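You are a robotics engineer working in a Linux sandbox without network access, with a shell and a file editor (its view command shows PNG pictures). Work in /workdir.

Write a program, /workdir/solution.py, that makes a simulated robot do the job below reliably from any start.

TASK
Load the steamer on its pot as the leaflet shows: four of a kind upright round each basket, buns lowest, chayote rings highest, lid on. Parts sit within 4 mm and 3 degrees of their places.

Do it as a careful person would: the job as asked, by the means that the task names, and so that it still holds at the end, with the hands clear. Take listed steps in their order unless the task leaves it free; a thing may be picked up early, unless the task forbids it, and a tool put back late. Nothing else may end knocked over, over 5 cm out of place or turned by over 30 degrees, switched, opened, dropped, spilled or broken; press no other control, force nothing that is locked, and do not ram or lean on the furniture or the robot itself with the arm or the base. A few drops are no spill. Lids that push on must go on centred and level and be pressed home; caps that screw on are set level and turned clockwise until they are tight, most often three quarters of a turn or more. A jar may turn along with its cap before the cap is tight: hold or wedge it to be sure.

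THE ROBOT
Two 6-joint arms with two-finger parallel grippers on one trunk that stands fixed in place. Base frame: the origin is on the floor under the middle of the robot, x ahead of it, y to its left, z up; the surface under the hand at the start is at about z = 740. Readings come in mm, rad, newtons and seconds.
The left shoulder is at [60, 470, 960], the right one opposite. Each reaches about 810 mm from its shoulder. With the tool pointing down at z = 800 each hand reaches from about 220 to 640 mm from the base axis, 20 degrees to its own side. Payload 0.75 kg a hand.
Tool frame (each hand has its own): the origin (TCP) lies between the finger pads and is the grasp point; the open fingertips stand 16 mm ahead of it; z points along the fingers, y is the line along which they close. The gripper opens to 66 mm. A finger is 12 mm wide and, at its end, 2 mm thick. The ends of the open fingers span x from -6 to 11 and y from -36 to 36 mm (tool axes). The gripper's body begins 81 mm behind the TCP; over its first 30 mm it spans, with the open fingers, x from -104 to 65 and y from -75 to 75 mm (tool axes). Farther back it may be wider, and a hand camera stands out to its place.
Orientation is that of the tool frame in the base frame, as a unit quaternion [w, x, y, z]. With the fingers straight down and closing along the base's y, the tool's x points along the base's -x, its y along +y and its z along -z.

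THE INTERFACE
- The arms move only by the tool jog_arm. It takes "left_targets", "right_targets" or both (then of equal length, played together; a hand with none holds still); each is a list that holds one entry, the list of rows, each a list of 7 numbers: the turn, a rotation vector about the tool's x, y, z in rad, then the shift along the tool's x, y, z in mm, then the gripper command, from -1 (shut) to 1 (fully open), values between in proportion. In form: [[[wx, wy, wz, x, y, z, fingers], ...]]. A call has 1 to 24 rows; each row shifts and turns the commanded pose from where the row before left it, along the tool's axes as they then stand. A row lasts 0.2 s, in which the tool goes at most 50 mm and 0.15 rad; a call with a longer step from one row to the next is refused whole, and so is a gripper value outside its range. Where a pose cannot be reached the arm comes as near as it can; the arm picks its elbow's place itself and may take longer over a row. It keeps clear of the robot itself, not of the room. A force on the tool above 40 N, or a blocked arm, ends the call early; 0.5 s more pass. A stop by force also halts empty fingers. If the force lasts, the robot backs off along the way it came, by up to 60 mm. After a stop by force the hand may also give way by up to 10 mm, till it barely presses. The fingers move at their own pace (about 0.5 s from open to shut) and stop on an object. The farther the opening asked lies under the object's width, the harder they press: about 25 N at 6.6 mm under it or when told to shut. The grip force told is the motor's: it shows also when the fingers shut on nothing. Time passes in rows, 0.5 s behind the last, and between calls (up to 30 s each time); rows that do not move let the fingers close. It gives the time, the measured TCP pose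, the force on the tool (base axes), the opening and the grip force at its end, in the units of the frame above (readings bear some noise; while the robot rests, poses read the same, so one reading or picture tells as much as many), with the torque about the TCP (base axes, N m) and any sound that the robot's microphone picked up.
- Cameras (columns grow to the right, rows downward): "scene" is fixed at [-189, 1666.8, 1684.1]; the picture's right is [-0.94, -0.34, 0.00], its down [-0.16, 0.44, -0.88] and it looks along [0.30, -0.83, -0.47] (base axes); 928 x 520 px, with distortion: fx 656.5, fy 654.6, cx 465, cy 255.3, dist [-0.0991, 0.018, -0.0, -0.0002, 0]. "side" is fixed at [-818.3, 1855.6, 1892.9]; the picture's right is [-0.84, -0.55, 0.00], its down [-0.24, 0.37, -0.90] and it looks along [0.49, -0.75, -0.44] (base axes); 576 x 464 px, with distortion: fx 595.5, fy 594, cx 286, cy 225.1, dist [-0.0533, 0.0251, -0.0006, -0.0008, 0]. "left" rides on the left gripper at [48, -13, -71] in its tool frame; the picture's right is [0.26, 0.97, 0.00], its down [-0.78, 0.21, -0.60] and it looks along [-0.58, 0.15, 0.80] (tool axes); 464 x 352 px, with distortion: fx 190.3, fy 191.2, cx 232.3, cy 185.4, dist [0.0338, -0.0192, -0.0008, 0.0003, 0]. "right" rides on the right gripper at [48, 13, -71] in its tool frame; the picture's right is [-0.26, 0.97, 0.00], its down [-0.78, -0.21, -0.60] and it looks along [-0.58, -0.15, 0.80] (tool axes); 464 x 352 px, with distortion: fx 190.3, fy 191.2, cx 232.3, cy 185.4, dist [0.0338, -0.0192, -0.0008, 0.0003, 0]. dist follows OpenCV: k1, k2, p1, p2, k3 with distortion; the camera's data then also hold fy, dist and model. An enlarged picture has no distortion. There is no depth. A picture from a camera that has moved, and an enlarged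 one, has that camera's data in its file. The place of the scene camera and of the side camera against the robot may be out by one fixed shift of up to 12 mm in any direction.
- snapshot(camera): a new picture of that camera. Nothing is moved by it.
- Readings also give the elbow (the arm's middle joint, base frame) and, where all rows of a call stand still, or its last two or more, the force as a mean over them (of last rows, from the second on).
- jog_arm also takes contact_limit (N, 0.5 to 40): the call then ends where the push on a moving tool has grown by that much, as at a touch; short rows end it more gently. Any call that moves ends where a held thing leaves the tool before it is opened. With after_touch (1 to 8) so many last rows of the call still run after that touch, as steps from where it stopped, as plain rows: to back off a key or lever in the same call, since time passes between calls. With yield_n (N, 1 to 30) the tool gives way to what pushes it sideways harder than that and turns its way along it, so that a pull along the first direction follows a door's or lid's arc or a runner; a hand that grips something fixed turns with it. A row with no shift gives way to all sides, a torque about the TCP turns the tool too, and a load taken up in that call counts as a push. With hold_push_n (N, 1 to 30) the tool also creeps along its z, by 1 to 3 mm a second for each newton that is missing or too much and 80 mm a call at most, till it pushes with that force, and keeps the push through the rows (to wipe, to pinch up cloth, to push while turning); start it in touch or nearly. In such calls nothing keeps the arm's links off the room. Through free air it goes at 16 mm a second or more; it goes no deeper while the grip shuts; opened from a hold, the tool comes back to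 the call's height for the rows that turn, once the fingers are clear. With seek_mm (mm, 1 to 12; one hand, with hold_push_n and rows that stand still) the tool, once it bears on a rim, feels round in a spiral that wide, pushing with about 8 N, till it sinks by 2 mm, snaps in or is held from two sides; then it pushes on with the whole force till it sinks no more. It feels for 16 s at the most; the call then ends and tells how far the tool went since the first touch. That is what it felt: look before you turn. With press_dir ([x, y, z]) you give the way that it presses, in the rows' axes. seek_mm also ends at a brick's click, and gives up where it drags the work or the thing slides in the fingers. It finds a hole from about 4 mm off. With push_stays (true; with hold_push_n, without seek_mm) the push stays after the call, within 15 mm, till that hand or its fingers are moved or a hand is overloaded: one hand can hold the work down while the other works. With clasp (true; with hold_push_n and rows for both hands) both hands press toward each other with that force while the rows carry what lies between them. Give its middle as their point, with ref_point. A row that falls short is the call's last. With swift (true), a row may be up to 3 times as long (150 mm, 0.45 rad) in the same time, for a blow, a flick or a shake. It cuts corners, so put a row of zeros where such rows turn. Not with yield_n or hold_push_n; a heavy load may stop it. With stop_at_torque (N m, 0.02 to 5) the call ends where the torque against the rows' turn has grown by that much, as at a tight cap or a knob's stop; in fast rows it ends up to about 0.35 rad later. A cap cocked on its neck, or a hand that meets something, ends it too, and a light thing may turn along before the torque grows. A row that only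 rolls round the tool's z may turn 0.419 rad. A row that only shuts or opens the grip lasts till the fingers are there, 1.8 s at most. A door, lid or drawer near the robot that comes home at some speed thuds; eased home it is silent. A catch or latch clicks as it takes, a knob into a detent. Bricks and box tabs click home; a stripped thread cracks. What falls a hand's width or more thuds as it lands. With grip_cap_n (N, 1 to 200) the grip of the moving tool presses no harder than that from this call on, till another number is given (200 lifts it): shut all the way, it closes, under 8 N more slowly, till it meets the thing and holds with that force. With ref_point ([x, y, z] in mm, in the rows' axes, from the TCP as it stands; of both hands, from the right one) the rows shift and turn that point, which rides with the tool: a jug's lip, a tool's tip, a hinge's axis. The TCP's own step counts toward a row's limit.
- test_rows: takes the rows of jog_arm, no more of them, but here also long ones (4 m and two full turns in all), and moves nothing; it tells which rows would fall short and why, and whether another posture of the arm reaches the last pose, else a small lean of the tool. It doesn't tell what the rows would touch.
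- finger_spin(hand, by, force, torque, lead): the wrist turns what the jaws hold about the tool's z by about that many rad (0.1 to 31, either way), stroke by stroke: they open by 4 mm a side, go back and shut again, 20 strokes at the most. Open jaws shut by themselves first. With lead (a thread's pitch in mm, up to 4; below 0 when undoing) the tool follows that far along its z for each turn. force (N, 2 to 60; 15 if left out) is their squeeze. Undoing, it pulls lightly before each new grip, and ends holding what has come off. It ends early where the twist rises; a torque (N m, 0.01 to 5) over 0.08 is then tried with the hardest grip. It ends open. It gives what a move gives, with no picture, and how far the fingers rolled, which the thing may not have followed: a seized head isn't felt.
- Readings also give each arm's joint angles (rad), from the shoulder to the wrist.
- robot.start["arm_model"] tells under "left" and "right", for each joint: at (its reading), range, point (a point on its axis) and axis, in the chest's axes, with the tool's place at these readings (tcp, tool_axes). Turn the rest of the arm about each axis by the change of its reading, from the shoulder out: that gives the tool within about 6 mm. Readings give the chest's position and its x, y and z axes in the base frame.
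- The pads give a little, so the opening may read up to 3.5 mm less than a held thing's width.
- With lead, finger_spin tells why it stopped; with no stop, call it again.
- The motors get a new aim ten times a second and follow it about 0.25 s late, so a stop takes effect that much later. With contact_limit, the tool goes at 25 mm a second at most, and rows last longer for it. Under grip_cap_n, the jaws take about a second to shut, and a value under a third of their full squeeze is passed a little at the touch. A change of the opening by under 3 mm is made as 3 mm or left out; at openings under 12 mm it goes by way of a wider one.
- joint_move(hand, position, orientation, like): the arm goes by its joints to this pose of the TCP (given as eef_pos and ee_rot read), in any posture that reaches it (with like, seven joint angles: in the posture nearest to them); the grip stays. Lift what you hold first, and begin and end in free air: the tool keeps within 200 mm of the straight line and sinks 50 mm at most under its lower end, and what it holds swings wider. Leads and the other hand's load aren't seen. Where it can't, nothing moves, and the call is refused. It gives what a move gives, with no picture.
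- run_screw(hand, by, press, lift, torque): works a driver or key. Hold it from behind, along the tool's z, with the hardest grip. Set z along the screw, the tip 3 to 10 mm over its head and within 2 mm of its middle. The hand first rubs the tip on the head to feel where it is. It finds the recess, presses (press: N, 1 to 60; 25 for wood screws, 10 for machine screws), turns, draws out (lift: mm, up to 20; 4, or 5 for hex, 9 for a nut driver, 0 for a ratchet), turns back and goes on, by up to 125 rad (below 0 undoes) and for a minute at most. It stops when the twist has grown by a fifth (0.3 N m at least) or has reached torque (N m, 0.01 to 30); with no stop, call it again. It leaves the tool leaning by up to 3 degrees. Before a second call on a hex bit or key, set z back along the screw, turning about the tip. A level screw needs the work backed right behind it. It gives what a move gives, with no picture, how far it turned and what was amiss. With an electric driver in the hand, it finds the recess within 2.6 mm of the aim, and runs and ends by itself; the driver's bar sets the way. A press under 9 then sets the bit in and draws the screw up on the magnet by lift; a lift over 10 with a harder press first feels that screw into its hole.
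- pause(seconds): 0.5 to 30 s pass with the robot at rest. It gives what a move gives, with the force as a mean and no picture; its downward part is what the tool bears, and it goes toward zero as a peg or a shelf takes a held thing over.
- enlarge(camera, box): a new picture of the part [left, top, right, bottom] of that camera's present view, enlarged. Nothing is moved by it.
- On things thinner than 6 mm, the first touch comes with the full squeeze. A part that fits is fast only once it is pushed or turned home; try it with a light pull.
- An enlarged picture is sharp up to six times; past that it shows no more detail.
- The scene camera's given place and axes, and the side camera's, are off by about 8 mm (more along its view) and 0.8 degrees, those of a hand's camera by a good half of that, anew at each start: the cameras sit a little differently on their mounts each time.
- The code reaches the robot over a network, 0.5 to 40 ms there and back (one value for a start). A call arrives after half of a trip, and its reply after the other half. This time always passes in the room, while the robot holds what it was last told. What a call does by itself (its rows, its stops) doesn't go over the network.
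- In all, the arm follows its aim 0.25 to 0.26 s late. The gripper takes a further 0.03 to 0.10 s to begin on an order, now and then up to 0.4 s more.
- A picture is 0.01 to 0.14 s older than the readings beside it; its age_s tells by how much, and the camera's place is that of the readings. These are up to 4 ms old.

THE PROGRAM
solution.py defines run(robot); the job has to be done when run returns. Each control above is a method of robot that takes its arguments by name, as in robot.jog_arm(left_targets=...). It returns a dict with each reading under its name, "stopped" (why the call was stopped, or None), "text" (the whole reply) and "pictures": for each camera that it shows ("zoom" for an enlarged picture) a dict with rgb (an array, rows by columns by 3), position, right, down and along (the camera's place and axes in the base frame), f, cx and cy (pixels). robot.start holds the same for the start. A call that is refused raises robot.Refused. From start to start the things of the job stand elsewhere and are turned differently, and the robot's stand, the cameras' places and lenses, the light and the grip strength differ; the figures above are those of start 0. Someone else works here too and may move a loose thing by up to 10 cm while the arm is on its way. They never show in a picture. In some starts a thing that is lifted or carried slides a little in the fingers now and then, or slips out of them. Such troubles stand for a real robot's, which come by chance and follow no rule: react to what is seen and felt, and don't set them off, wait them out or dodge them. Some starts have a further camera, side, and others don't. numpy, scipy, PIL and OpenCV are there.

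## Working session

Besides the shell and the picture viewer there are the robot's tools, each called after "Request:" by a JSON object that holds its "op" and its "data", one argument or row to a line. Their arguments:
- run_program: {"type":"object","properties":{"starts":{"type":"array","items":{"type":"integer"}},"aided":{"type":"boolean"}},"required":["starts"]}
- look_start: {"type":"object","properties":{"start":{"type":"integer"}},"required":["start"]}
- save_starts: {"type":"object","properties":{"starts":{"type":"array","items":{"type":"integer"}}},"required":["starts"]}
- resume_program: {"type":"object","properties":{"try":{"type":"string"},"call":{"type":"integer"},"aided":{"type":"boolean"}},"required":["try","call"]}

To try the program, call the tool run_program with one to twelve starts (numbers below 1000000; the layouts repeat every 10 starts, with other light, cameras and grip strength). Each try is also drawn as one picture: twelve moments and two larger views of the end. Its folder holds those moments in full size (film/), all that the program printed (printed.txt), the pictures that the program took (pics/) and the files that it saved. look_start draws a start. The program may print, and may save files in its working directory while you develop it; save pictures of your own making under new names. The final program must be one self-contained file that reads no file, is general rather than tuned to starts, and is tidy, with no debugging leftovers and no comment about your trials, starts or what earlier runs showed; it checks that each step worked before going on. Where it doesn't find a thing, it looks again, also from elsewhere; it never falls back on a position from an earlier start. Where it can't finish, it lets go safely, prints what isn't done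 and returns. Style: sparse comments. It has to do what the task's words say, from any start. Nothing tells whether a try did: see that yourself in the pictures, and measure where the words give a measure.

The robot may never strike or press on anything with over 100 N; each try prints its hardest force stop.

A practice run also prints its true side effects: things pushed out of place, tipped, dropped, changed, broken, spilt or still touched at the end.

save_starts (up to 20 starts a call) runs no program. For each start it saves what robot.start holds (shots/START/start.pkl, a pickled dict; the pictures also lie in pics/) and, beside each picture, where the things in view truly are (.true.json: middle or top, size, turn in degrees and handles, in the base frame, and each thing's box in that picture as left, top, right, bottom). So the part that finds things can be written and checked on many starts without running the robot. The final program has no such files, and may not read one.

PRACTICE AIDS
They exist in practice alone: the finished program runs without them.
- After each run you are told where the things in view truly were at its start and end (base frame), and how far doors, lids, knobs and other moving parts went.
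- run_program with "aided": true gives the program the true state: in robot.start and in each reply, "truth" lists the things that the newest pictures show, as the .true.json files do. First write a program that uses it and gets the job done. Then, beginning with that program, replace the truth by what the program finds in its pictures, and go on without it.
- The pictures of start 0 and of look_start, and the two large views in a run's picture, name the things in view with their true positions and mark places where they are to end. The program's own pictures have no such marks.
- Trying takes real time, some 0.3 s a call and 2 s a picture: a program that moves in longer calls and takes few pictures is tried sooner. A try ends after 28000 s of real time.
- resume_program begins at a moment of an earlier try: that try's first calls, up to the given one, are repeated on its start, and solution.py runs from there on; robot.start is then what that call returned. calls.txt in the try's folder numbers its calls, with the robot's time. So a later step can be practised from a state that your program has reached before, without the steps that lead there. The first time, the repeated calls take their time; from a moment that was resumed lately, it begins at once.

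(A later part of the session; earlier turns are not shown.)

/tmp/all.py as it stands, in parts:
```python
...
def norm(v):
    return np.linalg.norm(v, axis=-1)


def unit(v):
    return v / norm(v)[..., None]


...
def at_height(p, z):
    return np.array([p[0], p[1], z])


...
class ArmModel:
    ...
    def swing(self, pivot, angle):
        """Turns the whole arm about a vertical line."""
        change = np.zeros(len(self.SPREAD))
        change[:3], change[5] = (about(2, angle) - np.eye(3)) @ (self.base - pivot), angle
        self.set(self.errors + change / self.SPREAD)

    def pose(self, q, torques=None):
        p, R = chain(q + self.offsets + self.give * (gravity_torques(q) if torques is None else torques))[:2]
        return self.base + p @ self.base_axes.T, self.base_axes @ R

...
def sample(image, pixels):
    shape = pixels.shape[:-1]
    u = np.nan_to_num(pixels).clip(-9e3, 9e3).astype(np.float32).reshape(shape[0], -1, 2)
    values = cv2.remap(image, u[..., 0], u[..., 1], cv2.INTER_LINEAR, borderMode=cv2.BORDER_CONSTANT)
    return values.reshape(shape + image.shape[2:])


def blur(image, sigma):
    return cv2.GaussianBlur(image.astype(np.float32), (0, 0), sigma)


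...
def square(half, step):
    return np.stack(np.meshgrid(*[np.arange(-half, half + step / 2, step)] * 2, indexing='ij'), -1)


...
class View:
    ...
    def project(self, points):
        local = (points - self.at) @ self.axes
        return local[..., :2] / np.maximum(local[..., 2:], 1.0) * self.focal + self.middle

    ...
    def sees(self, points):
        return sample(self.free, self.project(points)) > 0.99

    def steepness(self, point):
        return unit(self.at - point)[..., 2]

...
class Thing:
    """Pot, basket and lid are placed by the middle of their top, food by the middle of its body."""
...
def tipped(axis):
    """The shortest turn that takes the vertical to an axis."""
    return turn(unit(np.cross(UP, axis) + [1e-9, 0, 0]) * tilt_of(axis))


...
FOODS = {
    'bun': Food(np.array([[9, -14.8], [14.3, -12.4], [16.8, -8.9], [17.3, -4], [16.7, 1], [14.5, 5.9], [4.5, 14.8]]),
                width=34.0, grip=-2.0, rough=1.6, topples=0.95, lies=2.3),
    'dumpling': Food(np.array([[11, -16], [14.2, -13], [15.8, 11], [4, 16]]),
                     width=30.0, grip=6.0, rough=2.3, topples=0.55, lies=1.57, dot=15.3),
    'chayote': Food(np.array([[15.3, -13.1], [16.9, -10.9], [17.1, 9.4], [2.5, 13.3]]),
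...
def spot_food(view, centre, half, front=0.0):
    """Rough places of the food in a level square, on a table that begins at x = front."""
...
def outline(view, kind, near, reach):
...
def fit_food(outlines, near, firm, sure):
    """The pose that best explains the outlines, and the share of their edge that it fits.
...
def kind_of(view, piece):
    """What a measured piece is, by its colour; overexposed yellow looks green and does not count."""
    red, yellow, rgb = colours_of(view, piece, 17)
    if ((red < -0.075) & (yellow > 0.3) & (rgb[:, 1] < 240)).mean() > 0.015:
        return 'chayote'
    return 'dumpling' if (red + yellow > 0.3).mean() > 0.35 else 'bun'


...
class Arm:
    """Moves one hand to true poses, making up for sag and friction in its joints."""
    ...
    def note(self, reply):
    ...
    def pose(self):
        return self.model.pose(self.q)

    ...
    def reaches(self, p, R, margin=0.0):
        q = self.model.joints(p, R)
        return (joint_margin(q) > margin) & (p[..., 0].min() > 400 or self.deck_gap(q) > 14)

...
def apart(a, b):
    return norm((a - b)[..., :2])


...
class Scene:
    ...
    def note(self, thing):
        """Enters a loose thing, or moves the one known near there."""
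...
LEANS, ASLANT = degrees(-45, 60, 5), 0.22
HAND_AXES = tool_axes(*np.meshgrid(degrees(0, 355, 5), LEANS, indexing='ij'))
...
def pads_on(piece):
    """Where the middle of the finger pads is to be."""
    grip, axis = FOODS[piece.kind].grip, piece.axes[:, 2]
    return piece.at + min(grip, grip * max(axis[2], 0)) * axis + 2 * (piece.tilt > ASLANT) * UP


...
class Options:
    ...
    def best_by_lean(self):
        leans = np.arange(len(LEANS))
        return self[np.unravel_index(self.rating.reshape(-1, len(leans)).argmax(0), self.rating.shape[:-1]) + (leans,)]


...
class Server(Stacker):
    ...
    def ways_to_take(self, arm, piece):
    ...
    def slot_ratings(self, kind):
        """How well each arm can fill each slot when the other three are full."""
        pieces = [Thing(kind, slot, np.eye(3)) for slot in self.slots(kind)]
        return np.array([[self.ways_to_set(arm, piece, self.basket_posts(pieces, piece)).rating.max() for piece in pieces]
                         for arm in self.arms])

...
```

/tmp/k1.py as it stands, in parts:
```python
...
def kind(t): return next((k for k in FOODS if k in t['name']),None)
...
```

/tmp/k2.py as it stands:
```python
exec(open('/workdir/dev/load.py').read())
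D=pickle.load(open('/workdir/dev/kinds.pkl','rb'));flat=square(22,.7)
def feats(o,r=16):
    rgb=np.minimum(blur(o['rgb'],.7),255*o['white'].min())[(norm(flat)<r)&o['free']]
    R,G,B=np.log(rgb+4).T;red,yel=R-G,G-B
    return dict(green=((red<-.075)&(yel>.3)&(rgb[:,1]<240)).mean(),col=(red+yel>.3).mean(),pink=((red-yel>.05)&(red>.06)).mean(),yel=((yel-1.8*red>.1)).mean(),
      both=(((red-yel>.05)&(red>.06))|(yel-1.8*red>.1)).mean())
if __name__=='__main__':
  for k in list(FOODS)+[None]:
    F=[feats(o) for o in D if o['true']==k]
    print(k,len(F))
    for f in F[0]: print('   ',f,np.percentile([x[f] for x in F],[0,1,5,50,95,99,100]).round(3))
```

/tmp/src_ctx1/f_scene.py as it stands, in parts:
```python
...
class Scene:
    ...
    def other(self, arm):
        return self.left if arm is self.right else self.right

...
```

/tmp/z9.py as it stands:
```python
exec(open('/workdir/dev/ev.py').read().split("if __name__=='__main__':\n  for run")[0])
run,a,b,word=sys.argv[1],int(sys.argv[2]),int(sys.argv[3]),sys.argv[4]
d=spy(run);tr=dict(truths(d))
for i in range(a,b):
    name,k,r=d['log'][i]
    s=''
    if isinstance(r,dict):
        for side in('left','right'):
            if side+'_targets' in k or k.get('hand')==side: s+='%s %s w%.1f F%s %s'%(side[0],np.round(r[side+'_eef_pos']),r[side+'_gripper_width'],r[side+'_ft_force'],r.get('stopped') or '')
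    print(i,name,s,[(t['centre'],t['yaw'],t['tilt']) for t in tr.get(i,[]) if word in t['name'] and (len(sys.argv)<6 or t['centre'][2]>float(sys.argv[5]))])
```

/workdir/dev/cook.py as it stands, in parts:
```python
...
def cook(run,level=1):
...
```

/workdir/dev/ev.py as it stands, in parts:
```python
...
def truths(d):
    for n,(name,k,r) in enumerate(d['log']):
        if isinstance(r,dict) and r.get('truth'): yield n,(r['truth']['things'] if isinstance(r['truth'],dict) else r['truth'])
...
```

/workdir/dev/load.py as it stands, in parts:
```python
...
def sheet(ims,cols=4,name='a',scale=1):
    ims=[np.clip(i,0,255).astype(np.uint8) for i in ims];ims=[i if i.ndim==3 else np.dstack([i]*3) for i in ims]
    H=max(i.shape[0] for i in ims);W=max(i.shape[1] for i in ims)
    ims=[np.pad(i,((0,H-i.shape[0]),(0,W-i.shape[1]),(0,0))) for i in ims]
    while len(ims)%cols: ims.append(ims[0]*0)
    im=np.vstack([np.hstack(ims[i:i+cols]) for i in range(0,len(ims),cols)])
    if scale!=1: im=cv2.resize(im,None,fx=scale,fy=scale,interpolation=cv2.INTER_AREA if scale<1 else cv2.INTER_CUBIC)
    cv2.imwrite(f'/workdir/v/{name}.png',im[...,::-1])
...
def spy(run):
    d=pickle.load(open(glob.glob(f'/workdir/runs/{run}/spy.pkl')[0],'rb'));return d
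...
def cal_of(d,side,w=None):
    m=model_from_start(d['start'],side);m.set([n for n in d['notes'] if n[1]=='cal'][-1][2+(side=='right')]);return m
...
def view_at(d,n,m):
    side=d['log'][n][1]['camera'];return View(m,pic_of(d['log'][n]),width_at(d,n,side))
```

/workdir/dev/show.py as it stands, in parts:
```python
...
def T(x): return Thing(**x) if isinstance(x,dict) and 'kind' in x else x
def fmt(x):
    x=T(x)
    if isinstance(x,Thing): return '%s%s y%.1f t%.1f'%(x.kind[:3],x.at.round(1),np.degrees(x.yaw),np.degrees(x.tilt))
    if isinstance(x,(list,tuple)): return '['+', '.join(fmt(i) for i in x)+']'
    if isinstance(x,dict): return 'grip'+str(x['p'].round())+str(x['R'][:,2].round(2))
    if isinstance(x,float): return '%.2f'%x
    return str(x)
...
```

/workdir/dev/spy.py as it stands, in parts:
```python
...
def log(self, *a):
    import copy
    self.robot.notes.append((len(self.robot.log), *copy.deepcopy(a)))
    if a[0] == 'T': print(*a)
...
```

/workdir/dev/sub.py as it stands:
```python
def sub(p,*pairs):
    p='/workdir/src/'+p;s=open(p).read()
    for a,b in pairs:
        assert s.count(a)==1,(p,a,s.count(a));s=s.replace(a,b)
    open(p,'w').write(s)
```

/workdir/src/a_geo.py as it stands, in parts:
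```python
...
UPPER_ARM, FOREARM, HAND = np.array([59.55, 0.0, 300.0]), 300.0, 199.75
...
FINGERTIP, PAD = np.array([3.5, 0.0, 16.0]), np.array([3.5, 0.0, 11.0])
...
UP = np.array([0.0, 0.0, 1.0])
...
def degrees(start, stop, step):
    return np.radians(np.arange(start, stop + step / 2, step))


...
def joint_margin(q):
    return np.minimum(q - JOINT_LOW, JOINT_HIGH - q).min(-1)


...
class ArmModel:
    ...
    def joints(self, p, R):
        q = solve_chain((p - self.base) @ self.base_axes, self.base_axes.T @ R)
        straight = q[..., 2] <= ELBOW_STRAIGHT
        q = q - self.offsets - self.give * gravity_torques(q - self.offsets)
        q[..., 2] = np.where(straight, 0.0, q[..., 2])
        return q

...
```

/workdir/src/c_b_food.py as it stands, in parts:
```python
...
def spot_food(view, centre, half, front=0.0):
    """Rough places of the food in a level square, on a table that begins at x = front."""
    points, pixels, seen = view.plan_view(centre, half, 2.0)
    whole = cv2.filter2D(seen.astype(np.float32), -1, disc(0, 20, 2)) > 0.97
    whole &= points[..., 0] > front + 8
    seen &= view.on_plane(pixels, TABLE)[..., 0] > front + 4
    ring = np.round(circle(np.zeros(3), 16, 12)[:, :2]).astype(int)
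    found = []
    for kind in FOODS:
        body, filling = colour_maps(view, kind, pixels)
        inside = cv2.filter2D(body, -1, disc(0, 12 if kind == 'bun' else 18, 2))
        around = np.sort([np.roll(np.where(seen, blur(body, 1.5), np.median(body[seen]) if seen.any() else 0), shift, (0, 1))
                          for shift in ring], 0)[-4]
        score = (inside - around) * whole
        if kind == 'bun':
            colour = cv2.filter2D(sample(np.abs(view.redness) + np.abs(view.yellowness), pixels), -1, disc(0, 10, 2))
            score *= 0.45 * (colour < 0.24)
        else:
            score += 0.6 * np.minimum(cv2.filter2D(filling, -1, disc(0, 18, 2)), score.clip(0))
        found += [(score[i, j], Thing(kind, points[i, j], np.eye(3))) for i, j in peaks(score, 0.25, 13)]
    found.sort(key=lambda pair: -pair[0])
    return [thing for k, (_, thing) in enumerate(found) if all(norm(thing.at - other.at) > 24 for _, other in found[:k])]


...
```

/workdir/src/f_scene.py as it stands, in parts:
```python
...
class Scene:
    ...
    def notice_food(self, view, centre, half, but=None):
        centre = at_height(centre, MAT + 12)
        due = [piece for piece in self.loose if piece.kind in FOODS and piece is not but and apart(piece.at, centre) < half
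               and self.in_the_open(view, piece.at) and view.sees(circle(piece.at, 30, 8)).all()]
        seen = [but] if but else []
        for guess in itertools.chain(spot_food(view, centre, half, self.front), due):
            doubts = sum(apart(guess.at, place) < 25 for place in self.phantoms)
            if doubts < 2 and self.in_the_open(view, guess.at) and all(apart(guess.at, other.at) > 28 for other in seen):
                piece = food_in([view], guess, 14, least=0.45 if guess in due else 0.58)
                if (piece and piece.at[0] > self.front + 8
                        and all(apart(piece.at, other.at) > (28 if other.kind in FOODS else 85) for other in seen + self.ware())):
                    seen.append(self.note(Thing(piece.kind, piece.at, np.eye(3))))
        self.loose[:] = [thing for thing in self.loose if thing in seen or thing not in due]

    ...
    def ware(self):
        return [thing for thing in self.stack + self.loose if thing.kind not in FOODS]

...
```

View /workdir/v/a.png

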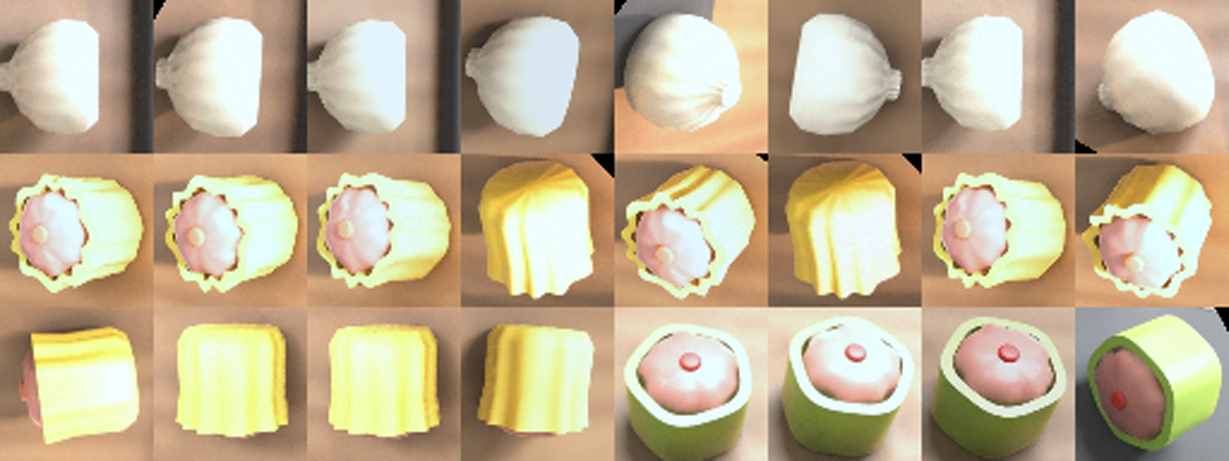

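```bash
cd /workdir; cat > /tmp/k3.py <<'E'
exec(open('/tmp/k2.py').read().split("if __name__")[0])
def f(o,r,ty,tp):
    rgb=np.minimum(blur(o['rgb'],.7),255*o['white'].min())[(norm(flat)<r)&o['free']]
    R,G,B=np.log(rgb+4).T;red,yel=R-G,G-B
    return (((red-yel>tp)&(red>tp+.01))|(yel-1.8*red>ty)).mean()
for r in(12,14):
  for ty in(.17,.22,.3):
    for tp in(.03,.05):
      print(r,ty,tp,np.sort([f(o,r,ty,tp) for o in D if o['true']=='bun'])[-4:].round(3),np.sort([f(o,r,ty,tp) for o in D if o['true']=='dumpling'])[:4].round(2))
E
python3 /tmp/k3.py;  python3 dev/show.py 022_start113 425 500 | cut -c1-150 | tail -8; python3 - <<'E'
exec(open('/workdir/dev/ev.py').read().split("if __name__=='__main__':\n  for run")[0])
d=spy('022_start113');w=[n for n in d['notes'] if n[1]=='world'][0];print([fmt(t) for t in w[3] if 'dum' in t['kind']])
M={s:cal_of(d,s) for s in('left','right')};P=np.array([334,-154,755.]);ims=[]
for k,e in enumerate(d['log']):
    if e[0]=='snapshot' and (k<80 or 440<k<500):
        v=view_at(d,k,M[e[1]['camera']])
        if v.sees(P[None])[0] and v.steepness(P)>.55:
            g=[t for t in spot_food(v,at_height(P,762),60,200) if apart(t.at,P)<25]
            sh=[round(fit_food([outline(v,t.kind,t.at,14)],t,np.diag([.02,.02,.8]),30)[1],2) for t in g]
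            print(k,e[1]['camera'],round(v.steepness(P),2),round(norm(v.at-P)),[fmt(t) for t in g],sh)
            ims.append(sample(v.rgb,v.project(P+square(45,.6)@tipped(unit(v.at-P))[:,:2].T)))
sheet(ims[:16],8,'a',1)
E
```

```text
12 0.17 0.03 [0.03 0.03 0.07 0.18] [0.1  0.14 0.22 0.23]
12 0.17 0.05 [0.   0.03 0.03 0.11] [0.07 0.11 0.18 0.2 ]
12 0.22 0.03 [0.   0.03 0.07 0.18] [0.09 0.12 0.2  0.21]
12 0.22 0.05 [0.   0.   0.03 0.11] [0.05 0.09 0.16 0.18]
12 0.3 0.03 [0.   0.03 0.07 0.18] [0.08 0.1  0.18 0.18]
12 0.3 0.05 [0.   0.   0.03 0.11] [0.04 0.07 0.14 0.16]
14 0.17 0.03 [0.04 0.07 0.12 0.22] [0.17 0.21 0.29 0.29]
14 0.17 0.05 [0.01 0.03 0.07 0.12] [0.14 0.19 0.25 0.27]
14 0.22 0.03 [0.03 0.04 0.12 0.22] [0.15 0.19 0.26 0.27]
14 0.22 0.05 [0.   0.03 0.03 0.12] [0.12 0.16 0.23 0.24]
14 0.3 0.03 [0.01 0.04 0.12 0.22] [0.14 0.17 0.24 0.24]
14 0.3 0.05 [0.   0.   0.03 0.12] [0.11 0.15 0.2  0.22]
426 down [-0.16 -0.07 -0.31]
427 shut dumpling 27.80
430 hand dum[529.   86.9 927.8] y-16.4 t3.3 dum[529.   87.1 927.1] y-0.0 t3.3 [-0.47 -0.05  0.54]
430 rim [0.36 0.76 0.15]
434 slot left 1 [0.03 0.22 0.77] [-0.03 -0.22  0.03]
437 left dum[529.1  86.2 877.8] y0.0 t0.0 False [ 0.46  0.1  -0.06]
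496 T 496 no dumpling was found
['dum[ 678.5 -100.1  762.1] y0.0 t0.0']Traceback (most recent call last):
  File "<stdin>", line 10, in <module>
TypeError: type numpy.ndarray doesn't define __round__ method
```

View /workdir/v/a.png

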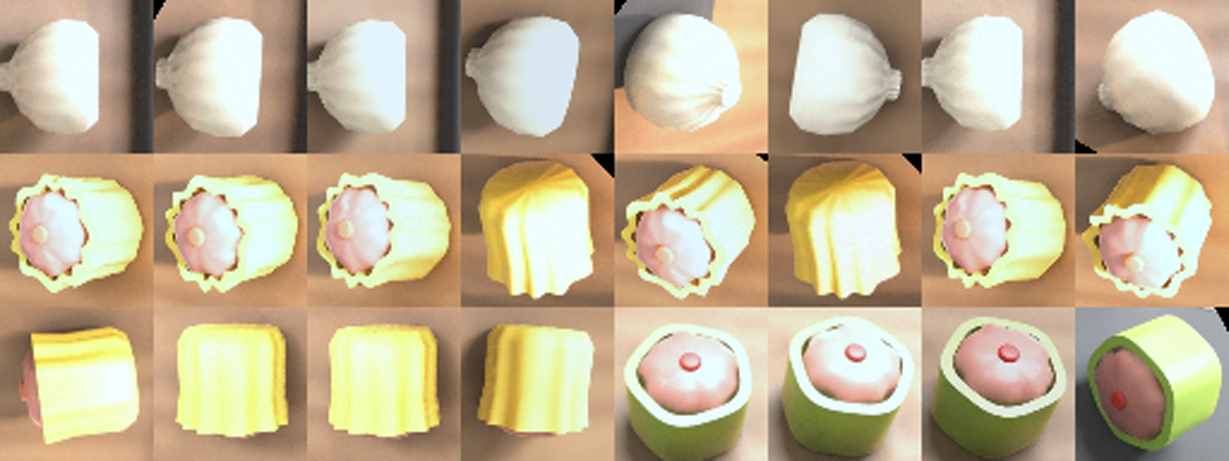

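```bash
cd /workdir; python3 - <<'E'
exec(open('/workdir/dev/ev.py').read().split("if __name__=='__main__':\n  for run")[0])
d=spy('022_start113');w=[n for n in d['notes'] if n[1]=='world'][0];print([fmt(t)[:22] for t in w[3] if t['kind'] in FOODS])
M={s:cal_of(d,s) for s in('left','right')};P=np.array([334,-154,755.]);ims=[]
for k,e in enumerate(d['log']):
    if e[0]=='snapshot' and (k<80 or 440<k<500):
        v=view_at(d,k,M[e[1]['camera']])
        if v.sees(P[None])[0] and v.steepness(P)>.7 and len(ims)<16:
            g=[t for t in spot_food(v,at_height(P,762),60,200) if apart(t.at,P)<35]
            F=[fit_food([outline(v,t.kind,t.at,14)],t,np.diag([.02,.02,.8]),30) for t in g]
            print(k,e[1]['camera'][0],'%.2f %.0f'%(v.steepness(P),norm(v.at-P)),[(t.kind,round(float(s),2),kind_of(v,t)) for t,s in F if t])
            ims.append(sample(v.rgb,v.project(P+square(45,.6)@tipped(unit(v.at-P))[:,:2].T)))
sheet(ims[:16],8,'a',1)
E
```

```text
['bun[ 488.  -368.7  762', 'bun[ 377.8 -317.2  762', 'bun[434.  -66.7 762.3]', 'bun[ 427.2 -176.2  762', 'cha[ 526.  -190.8  763', 'cha[ 507.7 -290.2  763', 'cha[ 681.  -208.9  762', 'cha[ 637.7 -311.4  763', 'dum[ 678.5 -100.1  762']
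39 r 0.79 408 [('dumpling', 0.88, 'dumpling')]
60 r 1.00 386 [('dumpling', 0.95, 'dumpling')]
65 r 0.72 546 [('dumpling', 0.95, 'dumpling'), ('dumpling', 0.97, 'dumpling')]
68 r 0.78 500 []
444 r 0.79 338 [('dumpling', 0.97, 'dumpling')]
448 r 0.96 282 [('dumpling', 0.78, 'dumpling')]
450 r 0.84 317 [('dumpling', 0.69, 'dumpling')]
473 r 0.76 293 [('dumpling', 0.95, 'dumpling'), ('bun', 0.35, 'bun'), ('dumpling', 0.95, 'dumpling')]
479 r 0.82 288 [('dumpling', 0.87, 'dumpling')]
```

View /workdir/v/a.png

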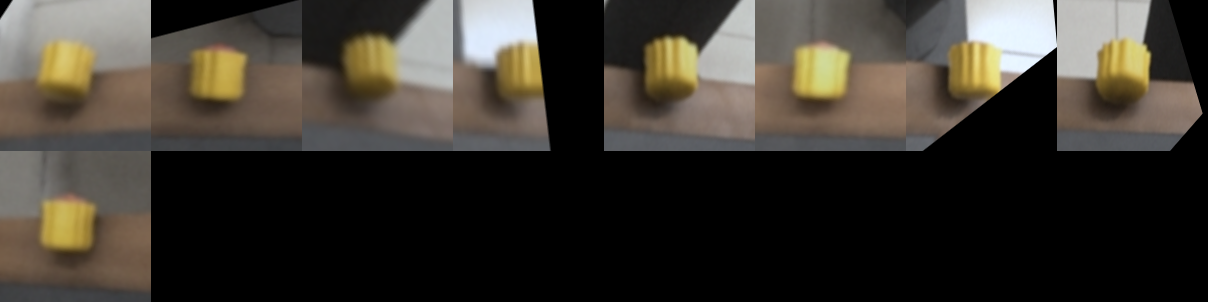

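```bash
cd /workdir; cat > /tmp/e1.py <<'E'
exec(open('dev/sub.py').read())
sub('c_b_food.py',("whole &= points[..., 0] > front + 8","whole &= points[..., 0] > front - 10"))
sub('f_scene.py',
("if (piece and piece.at[0] > self.front + 8\n                        and all(apart(piece.at, other.at) > (28 if other.kind in FOODS else 85) for other in seen + self.ware())):",
"if piece and all(apart(piece.at, other.at) > (28 if other.kind in FOODS else 85) for other in seen + self.ware()):"))
E
python3 /tmp/e1.py; python3 dev/show.py 022_start100 215 365 | grep -E "examine|aside|direct|hover| T " | cut -c1-150 | head -20; python3 /tmp/z9.py 022_start100 226 230 bun | cut -c1-330; cat dev/cook.py; sed -n '/^JOINT_LOW/,/^def gravity/p' src/a_geo.py | head -70
```

```text
215 examine right bun[ 600.7 -217.2  762.1] y0.0 t0.0 bun[ 602.2 -217.4  755.4] y0.0 t0.0
216 aside right bun[ 602.2 -217.4  755.4] y0.0 t0.0 [273.16  -1.77 740.  ] 5.10 [-10. -10.   0.]
220 hover right bun[ 602.2 -217.4  755.4] y0.0 t0.0 bun[ 603.2 -216.9  755.4] y0.0 t0.0
229 T 229 the right arm was stopped in row 7 (right hand): the held thing left the tool; the command
235 examine right bun[ 573.9 -183.9  764.8] y-12.1 t0.0 None
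238 examine right bun[ 573.9 -183.9  764.8] y-12.1 t0.0 None
241 examine right bun[ 573.9 -183.9  764.8] y-12.1 t0.0 None
242 T 242 a bun is not where it was
244 examine right bun[ 431.4 -376.4  762.3] y0.0 t0.0 bun[ 432.4 -376.6  765.1] y0.0 t0.0
245 aside right bun[ 432.4 -376.6  765.1] y0.0 t0.0 [273.16  -1.77 740.  ] 7.88 [0. 0. 0.]
247 hover right bun[ 432.4 -376.6  765.1] y0.0 t0.0 bun[ 431.8 -377.6  765.1] y0.0 t0.0
264 examine left bun[273.5  -0.9 754.8] y0.0 t0.0 bun[275.3   3.6 753.3] y0.0 t0.0
265 direct left bun[275.3   3.6 753.3] y0.0 t0.0 0 [7.12, False, 0.17]
267 hover left bun[275.3   3.6 753.3] y0.0 t0.0 bun[275.    3.2 753.4] y0.0 t0.0
336 T 336 no bun was found
352 examine left bun[643.  -37.8 761.3] y0.0 t0.0 bun[645.7 -37.6 756.3] y21.0 t130.4
354 examine left bun[645.7 -37.6 756.3] y21.0 t130.4 bun[647.  -38.1 755.3] y21.0 t130.4
355 T 355 no grip was found for a bun
358 examine left bun[647.  -38.1 755.3] y21.0 t130.4 bun[646.6 -37.5 756.3] y21.0 t130.4
360 examine left bun[646.6 -37.5 756.3] y21.0 t130.4 bun[647.  -38.  755.5] y21.0 t130.4
226 jog_arm l [486. 292. 993.] w41.3 F[6.3, -2.5, 0.2]  [([496.0, 97.0, 829.0], -157.0, 0), ([485.0, 48.0, 829.0], 170.0, 0), ([611.0, -220.0, 813.0], 40.0, 6), ([439.0, -378.0, 765.0], 111.0, 0)]
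227 jog_arm l [ 372.  447. 1033.] w41.3 F[4.3, -0.8, 1.8]  [([496.0, 97.0, 829.0], -157.0, 0), ([485.0, 48.0, 829.0], 170.0, 0), ([611.0, -220.0, 813.0], 40.0, 6), ([439.0, -378.0, 765.0], 111.0, 0)]
228 jog_arm r [ 577. -182.  864.] w18.1 F[-0.8, -0.2, -0.6] stopped in row 7 (right hand): the held thing left the tool; the commanded pose is now the measured one [([496.0, 97.0, 829.0], -157.0, 0), ([485.0, 48.0, 829.0], 170.0, 0), ([678.0, -35.0, 756.0], -37.0, 99), ([439.0, -378.0, 765.0], 111.0, 0)]
229 pause  [([496.0, 97.0, 829.0], -157.0, 0), ([485.0, 48.0, 829.0], 170.0, 0), ([659.0, -41.0, 753.0], -101.0, 131), ([439.0, -378.0, 765.0], 111.0, 0)]
exec(open('/workdir/dev/show.py').read().split("if __name__")[0])
class Done(Exception): pass
def cook(run,level=1):
    f='/tmp/cook_%s.pkl'%run;d=spy(run);w=[n for n in d['notes'] if n[1]=='world'][0]
    class Rb: start=d['start']
    s=Cook(Rb);s.log=lambda *a:print(*[fmt(x) for x in a])
    for a in s.arms: a.model=cal_of(d,a.side)
    s.stack=[T(x) for x in w[2]];s.loose=[T(x) for x in w[3]];s.unexplored=[]
    s.leaflet=Post(at_height(s.stack[0].at+[330,0,0],1000),150)
    if not os.path.exists(f):
        vs=[view_at(d,n,(s.left if d['log'][n][1]['camera']=='left' else s.right).model) for n in range(1,w[0]) if d['log'][n][0]=='snapshot']
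        s.map_table(vs);pickle.dump((s.ground,s.room,s.front),open(f,'wb'))
    s.ground,s.room,s.front=pickle.load(open(f,'rb'))
    for i in range(level): s.stack.append(Thing('basket',s.stack[-1].at+48*UP,s.stack[0].axes))
    return s
JOINT_LOW = np.array([-1.9, -1.2, ELBOW_STRAIGHT + 0.28, -1.6, 0.25, -2.85])
JOINT_HIGH = np.array([1.9, 1.13, 2.7, 1.6, 2.08, 2.85])
FINGERTIP, PAD = np.array([3.5, 0.0, 16.0]), np.array([3.5, 0.0, 11.0])
FINGER_OUTLINE = np.array([[11.8, 7.7, 0.5], [8.4, 0.7, 16.8], [-1.5, 0.3, 15.7], [-6.4, 1.5, 0.5]])
LINE_OF_SIGHT = np.array([-0.26, 0.0, 0.966])
UP = np.array([0.0, 0.0, 1.0])


class Trouble(Exception):
    """A step could not be done."""


class Halt(Trouble):
    """The robot ended a move early."""


# ---------------------------------------------------------------- geometry

def norm(v):
    return np.linalg.norm(v, axis=-1)


def unit(v):
    return v / norm(v)[..., None]


def wrap(angle, period=2 * np.pi):
    return (angle + period / 2) % period - period / 2


def heading(angle):
    return np.stack([np.cos(angle), np.sin(angle), np.zeros_like(angle)], -1)


def bearing(v):
    return np.arctan2(v[..., 1], v[..., 0])


def at_height(p, z):
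    return np.array([p[0], p[1], z])


def apply(R, v):
    return (R @ np.asarray(v)[..., None])[..., 0]


def turn(vector):
    return Rotation.from_rotvec(vector).as_matrix()


def turn_vector(R):
    return Rotation.from_matrix(R).as_rotvec()


def about(k, angle):
    c, s = np.cos(angle), np.sin(angle)
    R = np.zeros(np.shape(angle) + (3, 3))
    i, j = (k + 1) % 3, (k + 2) % 3
    R[..., k, k], R[..., i, i], R[..., j, j], R[..., j, i], R[..., i, j] = 1, c, c, s, -s
    return R


def tool_axes(yaw, lean=0.0):
    """Fingers down, then leant so that they point toward the heading yaw."""
    return about(2, yaw) @ about(1, np.pi - lean)


def tilt_of(axis):
    return np.arccos(np.clip(axis[2], -1, 1))
```

```bash
cd /workdir; cat > /tmp/k4.py <<'E'
exec(open('/workdir/dev/cook.py').read())
s=cook('022_start100');s.loose=[t for t in s.loose if t.kind!='bun']
d=spy('022_start100');p=T([n for n in d['notes'] if n[1]=='examine'][-1][4]);s.loose.append(p);print(p.at,p.axes[:,2],apart(p.at,s.right.shoulder),HAND)
for a in s.arms:
    o=s.ways_to_take(a,p).best_by_lean();print(a.side,o.rating.round(1))
    P=pads_on(p)-HAND_AXES@PAD;q=a.model.joints(P,HAND_AXES);print(joint_margin(q).max(0).round(2));print(a.reaches(P+50*UP,HAND_AXES,-.07).any(0)*1)
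print(np.degrees(LEANS))
E
python3 /tmp/k4.py; grep -n -A28 "^def solve_chain" src/a_geo.py; grep -n -A14 "^def gripper_points" src/*.py
```

```text
[647.83 -38.64 753.76] [ 0.17 -0.74 -0.65] 729.1241703630131 199.75
left [-99.2 -99.2 -99.2 -99.2 -99.2 -99.2 -99.2 -99.2 -99.2 -99.2 -99.2 -99.2 -99.2 -99.2 -99.2 -99.2 -99.2 -99.2 -99.2 -99.2 -99.2 -99.2]
[-0.48 -0.48 -0.48 -0.48 -0.48 -0.48 -0.48 -0.48 -0.48 -0.48 -0.48 -0.48 -0.48 -0.48 -0.48 -0.48 -0.48 -0.48 -0.48 -0.48 -0.48 -0.31]
[0 0 0 0 0 0 0 0 0 0 0 0 0 0 0 0 0 0 0 0 0 0]
right [-99.2 -99.2 -99.2 -99.2 -99.2 -99.2 -99.2 -99.2 -99.2 -99.2 -99.2 -99.2 -99.2 -99.2 -99.2 -99.2 -99.2 -99.2 -99.2 -99.2 -99.2 -99.2]
[-0.12 -0.21 -0.48 -0.48 -0.48 -0.48 -0.48 -0.48 -0.48 -0.48 -0.48 -0.48 -0.48 -0.48 -0.48 -0.48 -0.48 -0.48 -0.14 -0.08 -0.07 -0.07]
[1 0 0 0 0 0 0 0 0 0 0 0 0 0 0 0 0 0 1 1 1 1]
[-45. -40. -35. -30. -25. -20. -15. -10.  -5.   0.   5.  10.  15.  20.  25.  30.  35.  40.  45.  50.  55.  60.]
116:def solve_chain(p, R):
117-    """Joint angles for a TCP measured from the shoulder; out of reach, the elbow comes out straight."""
118-    w = p - HAND * R[..., 2]
119-    upper = norm(UPPER_ARM)
120-    bend = np.arccos(np.clip((norm(w) ** 2 - upper ** 2 - FOREARM ** 2) / (2 * upper * FOREARM), -1, 1))
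121-    pan, elbow = bearing(w), bend + ELBOW_STRAIGHT
122-    lift = (np.arctan2(norm(w[..., :2]), w[..., 2]) - ELBOW_STRAIGHT
123-            - np.arctan2(FOREARM * np.sin(bend), upper + FOREARM * np.cos(bend)))
124-    M = np.swapaxes(about(2, pan) @ about(1, lift + elbow), -1, -2) @ R
125-    return np.stack([pan, lift, elbow, np.arctan2(M[..., 1, 2], M[..., 0, 2]),
126-                     np.arccos(np.clip(M[..., 2, 2], -1, 1)), np.arctan2(M[..., 2, 1], -M[..., 2, 0])], -1)
127-
128-
129-def gravity_torques(q):
130-    _, R, elbow, wrist = chain(q)
131-    pitch = heading(q[..., 0] + np.pi / 2)
132-    fore = (wrist - elbow) / FOREARM
133-    hand = wrist + R @ np.array([-8.0, 0.0, 90.0])
134-    levers = [(0.8 * elbow / 2 + 0.7 * (elbow + wrist) / 2 + 0.8 * hand, pitch),
135-              (0.7 * (wrist - elbow) / 2 + 0.8 * (hand - elbow), pitch),
136-              (0.8 * (hand - wrist), fore),
137-              (0.8 * (hand - wrist), unit(np.cross(fore, R[..., 2]) + 1e-9))]
138-    torques = np.zeros(q.shape)
139-    for j, (lever, axis) in enumerate(levers, 1):
140-        torques[..., j] = (np.cross(lever, -UP) * axis).sum(-1) * 0.00981
141-    return torques
142-
143-
144-def joint_margin(q):
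src/a_geo.py:148:def gripper_points(width):
src/a_geo.py-149-    """Points on the fingers and on the gripper's body, in tool axes."""
src/a_geo.py-150-    s = np.arange(0.0, 67.0, 3.0)
src/a_geo.py-151-    inner, outer = width / 2 + 0 * s, width / 2 + 2 + np.minimum(0.47 * s, 29)
src/a_geo.py-152-    front, back = 9.3 + 0.316 * s, -0.3 - 0.42 * s
src/a_geo.py-153-    fingers = [np.c_[x, side * y, 16 - s] for side in (-1, 1)
src/a_geo.py-154-               for x, y in ((front, inner), (front, outer), (back, inner), (back, outer), ((front + back) / 2, outer))]
src/a_geo.py-155-    boxes = [((-22, 22), np.linspace(-76, 76, 7), (-62, -81, -105)),
src/a_geo.py-156-             ((40, 66), (-24, 0, 24), (-60, -85)),
src/a_geo.py-157-             ((-110, -85, -60), (-34, 0, 34), (-81, -110, -140)),
src/a_geo.py-158-             ((-35, 35), (-35, 35), (-120, -160, -200, -230))]
src/a_geo.py-159-    return np.concatenate(fingers), np.concatenate([np.stack(grid(*box), -1) for box in boxes]).astype(float)
src/a_geo.py-160-
src/a_geo.py-161-
src/a_geo.py-162-def read_pose(reply, side):
```

```bash
cd /workdir; cat > /tmp/z7.py <<'E'
exec(open('/workdir/dev/ev.py').read().split("if __name__=='__main__':\n  for run")[0])
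for run in sorted(sum([glob.glob('/workdir/runs/'+a) for a in sys.argv[1:]],[])):
    run=run.split('/')[-1]
    try: d=spy(run)
    except: continue
    shuts=[n for n in d['notes'] if n[1]=='shut'];tr=list(truths(d))
    for i,(name,k,r) in enumerate(d['log']):
        if isinstance(r,dict) and r.get('stopped') and 'left the' in str(r['stopped']):
            side='left' if 'left_targets' in k or k.get('hand')=='left' else 'right'
            s=[n for n in shuts if n[0]<=i];kind=s[-1][2]
            if kind not in FOODS: continue
            old=np.array([t['centre'] for n,tt in tr if i-60<n<i for t in tt if kind in t['name']])
            new=[(n,t['centre'],t['tilt']) for n,tt in tr if i<=n<i+25 for t in tt if kind in t['name'] and norm(old-t['centre']).min()>12]
            rows=np.array(k[side+'_targets'][0]);j=int(r['stopped'].split('row ')[1].split()[0]);p=np.array(r[side+'_eef_pos'])
            print(run,i,kind[:3],'w%.1f'%s[-1][3],'row',j,'/',len(rows),'mm/s %.0f'%(5*norm(rows[max(j-2,0),3:6])),'at',p.round(),'->',[((np.array(c)-p).round()[:2].tolist(),c[2],t) for n,c,t in new[:3:2]])
E
python3 /tmp/z7.py '017_*' '02*'
```

```text
017_start1 829 cha w32.3 row 6 / 15 mm/s 79 at [ 325. -312.  843.] -> [([97.0, -32.0], 763.0, 0), ([97.0, -32.0], 763.0, 0)]
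017_start6 343 dum w28.2 row 13 / 19 mm/s 45 at [ 410. -206.  965.] -> [([54.0, -109.0], 766.0, 0), ([54.0, -109.0], 766.0, 0)]
020_start6 398 dum w27.7 row 7 / 7 mm/s 25 at [ 617. -541.  830.] -> [([-5.0, -11.0], 755.0, 89), ([-5.0, -11.0], 755.0, 89)]
020_start9 277 bun w29.8 row 9 / 22 mm/s 66 at [ 376. -396.  922.] -> [([147.0, 41.0], 765.0, 0), ([147.0, 41.0], 765.0, 0)]
020_start9 789 cha w32.1 row 6 / 19 mm/s 143 at [ 565. -191. 1021.] -> [([-889.0, -203.0], 26.0, 98), ([-905.0, -204.0], 13.0, 180)]
021_start100 400 bun w28.9 row 20 / 20 mm/s 48 at [284. -21. 814.] -> [([-210.0, 95.0], 153.0, 131), ([-210.0, 95.0], 153.0, 131)]
021_start103 237 bun w30.7 row 5 / 18 mm/s 55 at [ 510. -184.  863.] -> [([-82.0, 67.0], 763.0, 132), ([-82.0, 67.0], 763.0, 131)]
021_start104 372 dum w26.2 row 9 / 21 mm/s 39 at [316.  56. 985.] -> [([59.0, 23.0], 974.0, 1), ([196.0, 99.0], 932.0, 0)]
021_start109 463 cha w31.7 row 8 / 17 mm/s 164 at [ 443. -294. 1005.] -> [([-46.0, -45.0], 767.0, 90), ([-46.0, -45.0], 767.0, 90)]
022_start100 228 bun w30.5 row 7 / 18 mm/s 78 at [ 577. -182.  864.] -> [([101.0, 147.0], 756.0, 99), ([82.0, 141.0], 753.0, 131)]
022_start107 137 bun w31.0 row 5 / 7 mm/s 76 at [ 256. -182.  819.] -> [([10.0, 61.0], 804.0, 2), ([2.0, 189.0], 802.0, 3)]
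022_start120 198 bun w31.2 row 4 / 7 mm/s 76 at [ 607. -217.  803.] -> [([25.0, -107.0], 753.0, 131), ([25.0, -107.0], 753.0, 131)]
022_start120 215 bun w31.4 row 6 / 7 mm/s 50 at [ 607. -220.  823.] -> [([25.0, -104.0], 753.0, 131), ([25.0, -104.0], 753.0, 131)]
```

```bash
cd /workdir; cat > /tmp/k5.py <<'E'
exec(open('/workdir/dev/ev.py').read().split("if __name__=='__main__':\n  for run")[0])
rows=[]
for run in sorted(sum([glob.glob('/workdir/runs/'+a) for a in sys.argv[1:]],[])):
    run=run.split('/')[-1]
    try: d=spy(run);M={s:cal_of(d,s) for s in('left','right')}
    except: continue
    tr=dict(truths(d));N=d['notes'];piv=None
    class Rb: start=d['start']
    A={s:Arm(Rb,s) for s in M}
    for s in M: A[s].model=M[s]
    for i,n in enumerate(N):
        if n[1]=='watch': piv=n[4]['at']
        if n[1]=='align': M['right'].swing(piv,np.radians(n[2]))
        if n[1]=='shut' and n[2] in FOODS and N[i-2][1]=='hover' and n[3]>15:
            h=N[i-2];side=h[2];th=T(h[4]);k=n[0]-1;a=A[side]
            def rel(k,near):
                a.note(d['log'][k][2]);p,R=a.pose();pad=p+R@PAD
                tt=[t for t in tr.get(k,[]) if n[2] in t['name']]
                t=min(tt,key=lambda t:norm(t['centre']-pad)) if tt else None
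                return (pad,R,np.array(t['centre']),t['tilt']) if t and norm(t['centre']-pad)<40 else (pad,R,None,None)
            if not isinstance(d['log'][k][2],dict): continue
            pad,R,c,tilt=rel(k,None)
            end=next((m[0] for m in N[i+1:] if m[1] in('hand','T')),None)
            if c is None or end is None: continue
            slipped=any(isinstance(e[2],dict) and 'left the' in str(e[2].get('stopped')) for e in d['log'][k:end])
            pad1,R1,c1,t1=rel(k+1,None) if isinstance(d['log'][k+1][2],dict) and 'left_eef_pos' in d['log'][k+1][2] else (0,0,None,0)
            ws=[e[2][side+'_gripper_width'] for e in d['log'][k:end] if isinstance(e[2],dict) and side+'_gripper_width' in e[2]]
            rows.append(dict(run=run,k=k,kind=n[2],side=side,z=c[2],tilt=tilt,high=pad[2]-th.at[2],hightrue=pad[2]-c[2],off=(th.at-pad)@R,w=ws,slide=None if c1 is None else (c1-pad1)[2]-(c-pad)[2],t1=t1,slipped=slipped,lean=np.degrees(np.arcsin(-R[2,0])),F=d['log'][k][2][side+'_gripper_force']))
pickle.dump(rows,open('/tmp/grips.pkl','wb'))
for r in rows:
    if r['slipped']: print(r['run'],r['k'],r['kind'][:3],r['side'][0],r['z'],r['tilt'],'high %.1f %.1f lean %.0f F %.1f'%(r['high'],r['hightrue'],r['lean'],r['F']),r['off'].round(1),r['w'][:4],r['slide'] and round(r['slide'],1))
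B=[r for r in rows if r['kind']=='bun' and r['tilt']<10]
for lo,hi in((-9,-3),(-3,-1.5),(-1.5,0),(0,1.5),(1.5,3),(3,9)):
    L=[r for r in B if lo<=r['high']<hi]
    if L: print(lo,hi,len(L),'slipped',sum(r['slipped'] for r in L),'w0 %.1f'%np.mean([r['w'][0] for r in L]),'slide',np.percentile([r['slide'] for r in L if r['slide'] is not None and not r['slipped']] or [0],[0,10,50,90]).round(1))
for k in FOODS: print(k,sum(r['kind']==k for r in rows),sum(r['kind']==k and r['slipped'] for r in rows))
E
python3 /tmp/k5.py '017_*' '02*'
```

```text
017_start1 824 cha r 759.0 23 high 5.8 5.2 lean 9 F 3.4 [-0.9 -0.3  6. ] [32.3, 32.3, 32.3, 32.3] 0.2
017_start6 340 dum r 766.0 0 high 6.3 4.5 lean -29 F 2.1 [-3.1 -0.6  5.5] [28.2, 28.4, 28.4, 0.0] -0.0
020_start6 397 dum r 755.0 89 high 3.2 3.1 lean -35 F 2.1 [-0.7 -1.7  3.3] [27.7, 0.0] None
020_start9 274 bun r 759.0 48 high 1.4 2.4 lean 10 F 8.5 [ 1.2 -0.2  1.3] [29.8, 30.0, 30.0, 1.3] 0.2
021_start103 233 bun r 755.0 0 high 2.2 1.1 lean -14 F 7.8 [-0.7  0.1  2.1] [30.7, 29.1, 29.1, 29.1] -2.7
021_start104 370 dum l 756.0 0 high 5.5 3.9 lean 0 F 0.6 [ 0.  -0.5  5.5] [26.2, 26.0, 0.0] -0.0
021_start109 459 cha r 763.0 0 high 6.2 7.9 lean 12 F 4.6 [0.7 0.1 6.2] [31.7, 31.6, 31.6, 31.6] -4.9
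022_start100 223 bun r 755.0 0 high 1.1 1.6 lean -10 F 2.6 [ 1.2 -0.8  1.4] [30.5, 30.5, 30.5, 30.5] -0.8
022_start107 136 bun r 755.0 1 high 1.2 1.8 lean 1 F 2.2 [-1.5  1.   1.3] [31.0, 15.4] None
022_start120 197 bun r 755.0 0 high 2.8 3.2 lean -10 F 1.5 [ 0.4 -0.7  2.9] [31.2, 0.0] -34.9
022_start120 214 bun r 755.0 0 high -0.4 0.8 lean -11 F 2.4 [-0.2  2.8 -0.5] [31.4, 0.0] None
-9 -3 115 slipped 0 w0 30.0 slide [-0.9 -0.5  0.   0.5]
-3 -1.5 142 slipped 0 w0 30.1 slide [-8.  -0.6 -0.   0.6]
-1.5 0 33 slipped 1 w0 30.5 slide [-0.9 -0.5  0.1  0.6]
0 1.5 9 slipped 2 w0 30.2 slide [-0.6 -0.5  0.1  0.6]
1.5 3 13 slipped 2 w0 29.8 slide [-0.7 -0.6 -0.   0.5]
3 9 6 slipped 0 w0 28.3 slide [-0.6 -0.4  0.   0.2]
bun 344 6
dumpling 349 3
chayote 271 2
```

```bash
cd /workdir; cat > /tmp/k6.py <<'E'
exec(open('/workdir/dev/cook.py').read())
for st in (120,121,112,113,114,115,116,117,118,119):
    s=cook('022_start%d'%st,0);out=''
    if st==116: s.stack[0].at=s.stack[0].at+[-37,-21,0]
    for kind,gs in (('bun',(-2,-5)),('dumpling',(6,3,0)),('chayote',(6,3,0))):
        s.stack.append(Thing('basket',s.stack[-1].at+48*UP,s.stack[0].axes))
        for g in gs:
            FOODS[kind].grip=g;r=s.slot_ratings(kind).max(0);out+=' %s%+d: %.1f/%.1f'%(kind[0],g,r.min(),r.mean())
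    print(st,out)
E
python3 /tmp/k6.py
```

```text
120  b-2: 2.8/3.7 b-5: 1.8/2.5 d+6: 5.2/5.3 d+3: 5.1/5.3 d+0: 5.1/5.2 c+6: 4.9/5.0 c+3: 3.7/4.5 c+0: 3.1/4.3
121  b-2: 0.2/0.9 b-5: -1.5/-0.9 d+6: 4.7/4.9 d+3: 3.8/4.4 d+0: 2.5/3.7 c+6: 0.5/2.3 c+3: -0.7/1.3 c+0: -1.3/0.3
112  b-2: 0.7/1.9 b-5: -1.0/0.5 d+6: 4.8/5.0 d+3: 4.7/4.9 d+0: 4.4/4.6 c+6: 3.4/3.8 c+3: 2.6/2.8 c+0: 1.6/1.7
113  b-2: 0.5/0.9 b-5: -1.2/-0.9 d+6: 4.7/4.8 d+3: 3.7/4.4 d+0: 2.4/3.9 c+6: 0.5/2.5 c+3: -1.1/1.2 c+0: -1.8/0.3
114  b-2: 4.4/4.4 b-5: 3.0/3.0 d+6: 5.3/5.4 d+3: 5.3/5.3 d+0: 5.3/5.3 c+6: 5.2/5.2 c+3: 5.1/5.2 c+0: 4.3/4.9
115  b-2: 0.7/0.9 b-5: -1.1/-0.8 d+6: 4.8/4.9 d+3: 3.5/4.4 d+0: 3.1/4.2 c+6: 0.5/2.3 c+3: 0.8/1.7 c+0: -1.2/0.6
116  b-2: -0.0/0.6 b-5: -2.0/-1.2 d+6: 4.5/4.6 d+3: 3.4/4.1 d+0: 2.1/3.5 c+6: 0.5/1.8 c+3: 0.1/0.8 c+0: -4.0/-1.0
117  b-2: 3.6/3.9 b-5: 2.5/2.7 d+6: 5.3/5.4 d+3: 5.3/5.3 d+0: 5.2/5.2 c+6: 5.2/5.3 c+3: 5.2/5.2 c+0: 4.1/4.9
118  b-2: 0.5/0.8 b-5: -1.2/-0.8 d+6: 4.7/4.8 d+3: 3.5/4.4 d+0: 2.3/4.0 c+6: 0.5/2.4 c+3: 0.7/1.6 c+0: -1.3/0.1
119  b-2: 0.5/1.0 b-5: -1.2/-0.8 d+6: 4.7/4.9 d+3: 3.8/4.5 d+0: 3.8/4.3 c+6: 1.6/2.8 c+3: 1.2/2.1 c+0: -0.9/0.5
```

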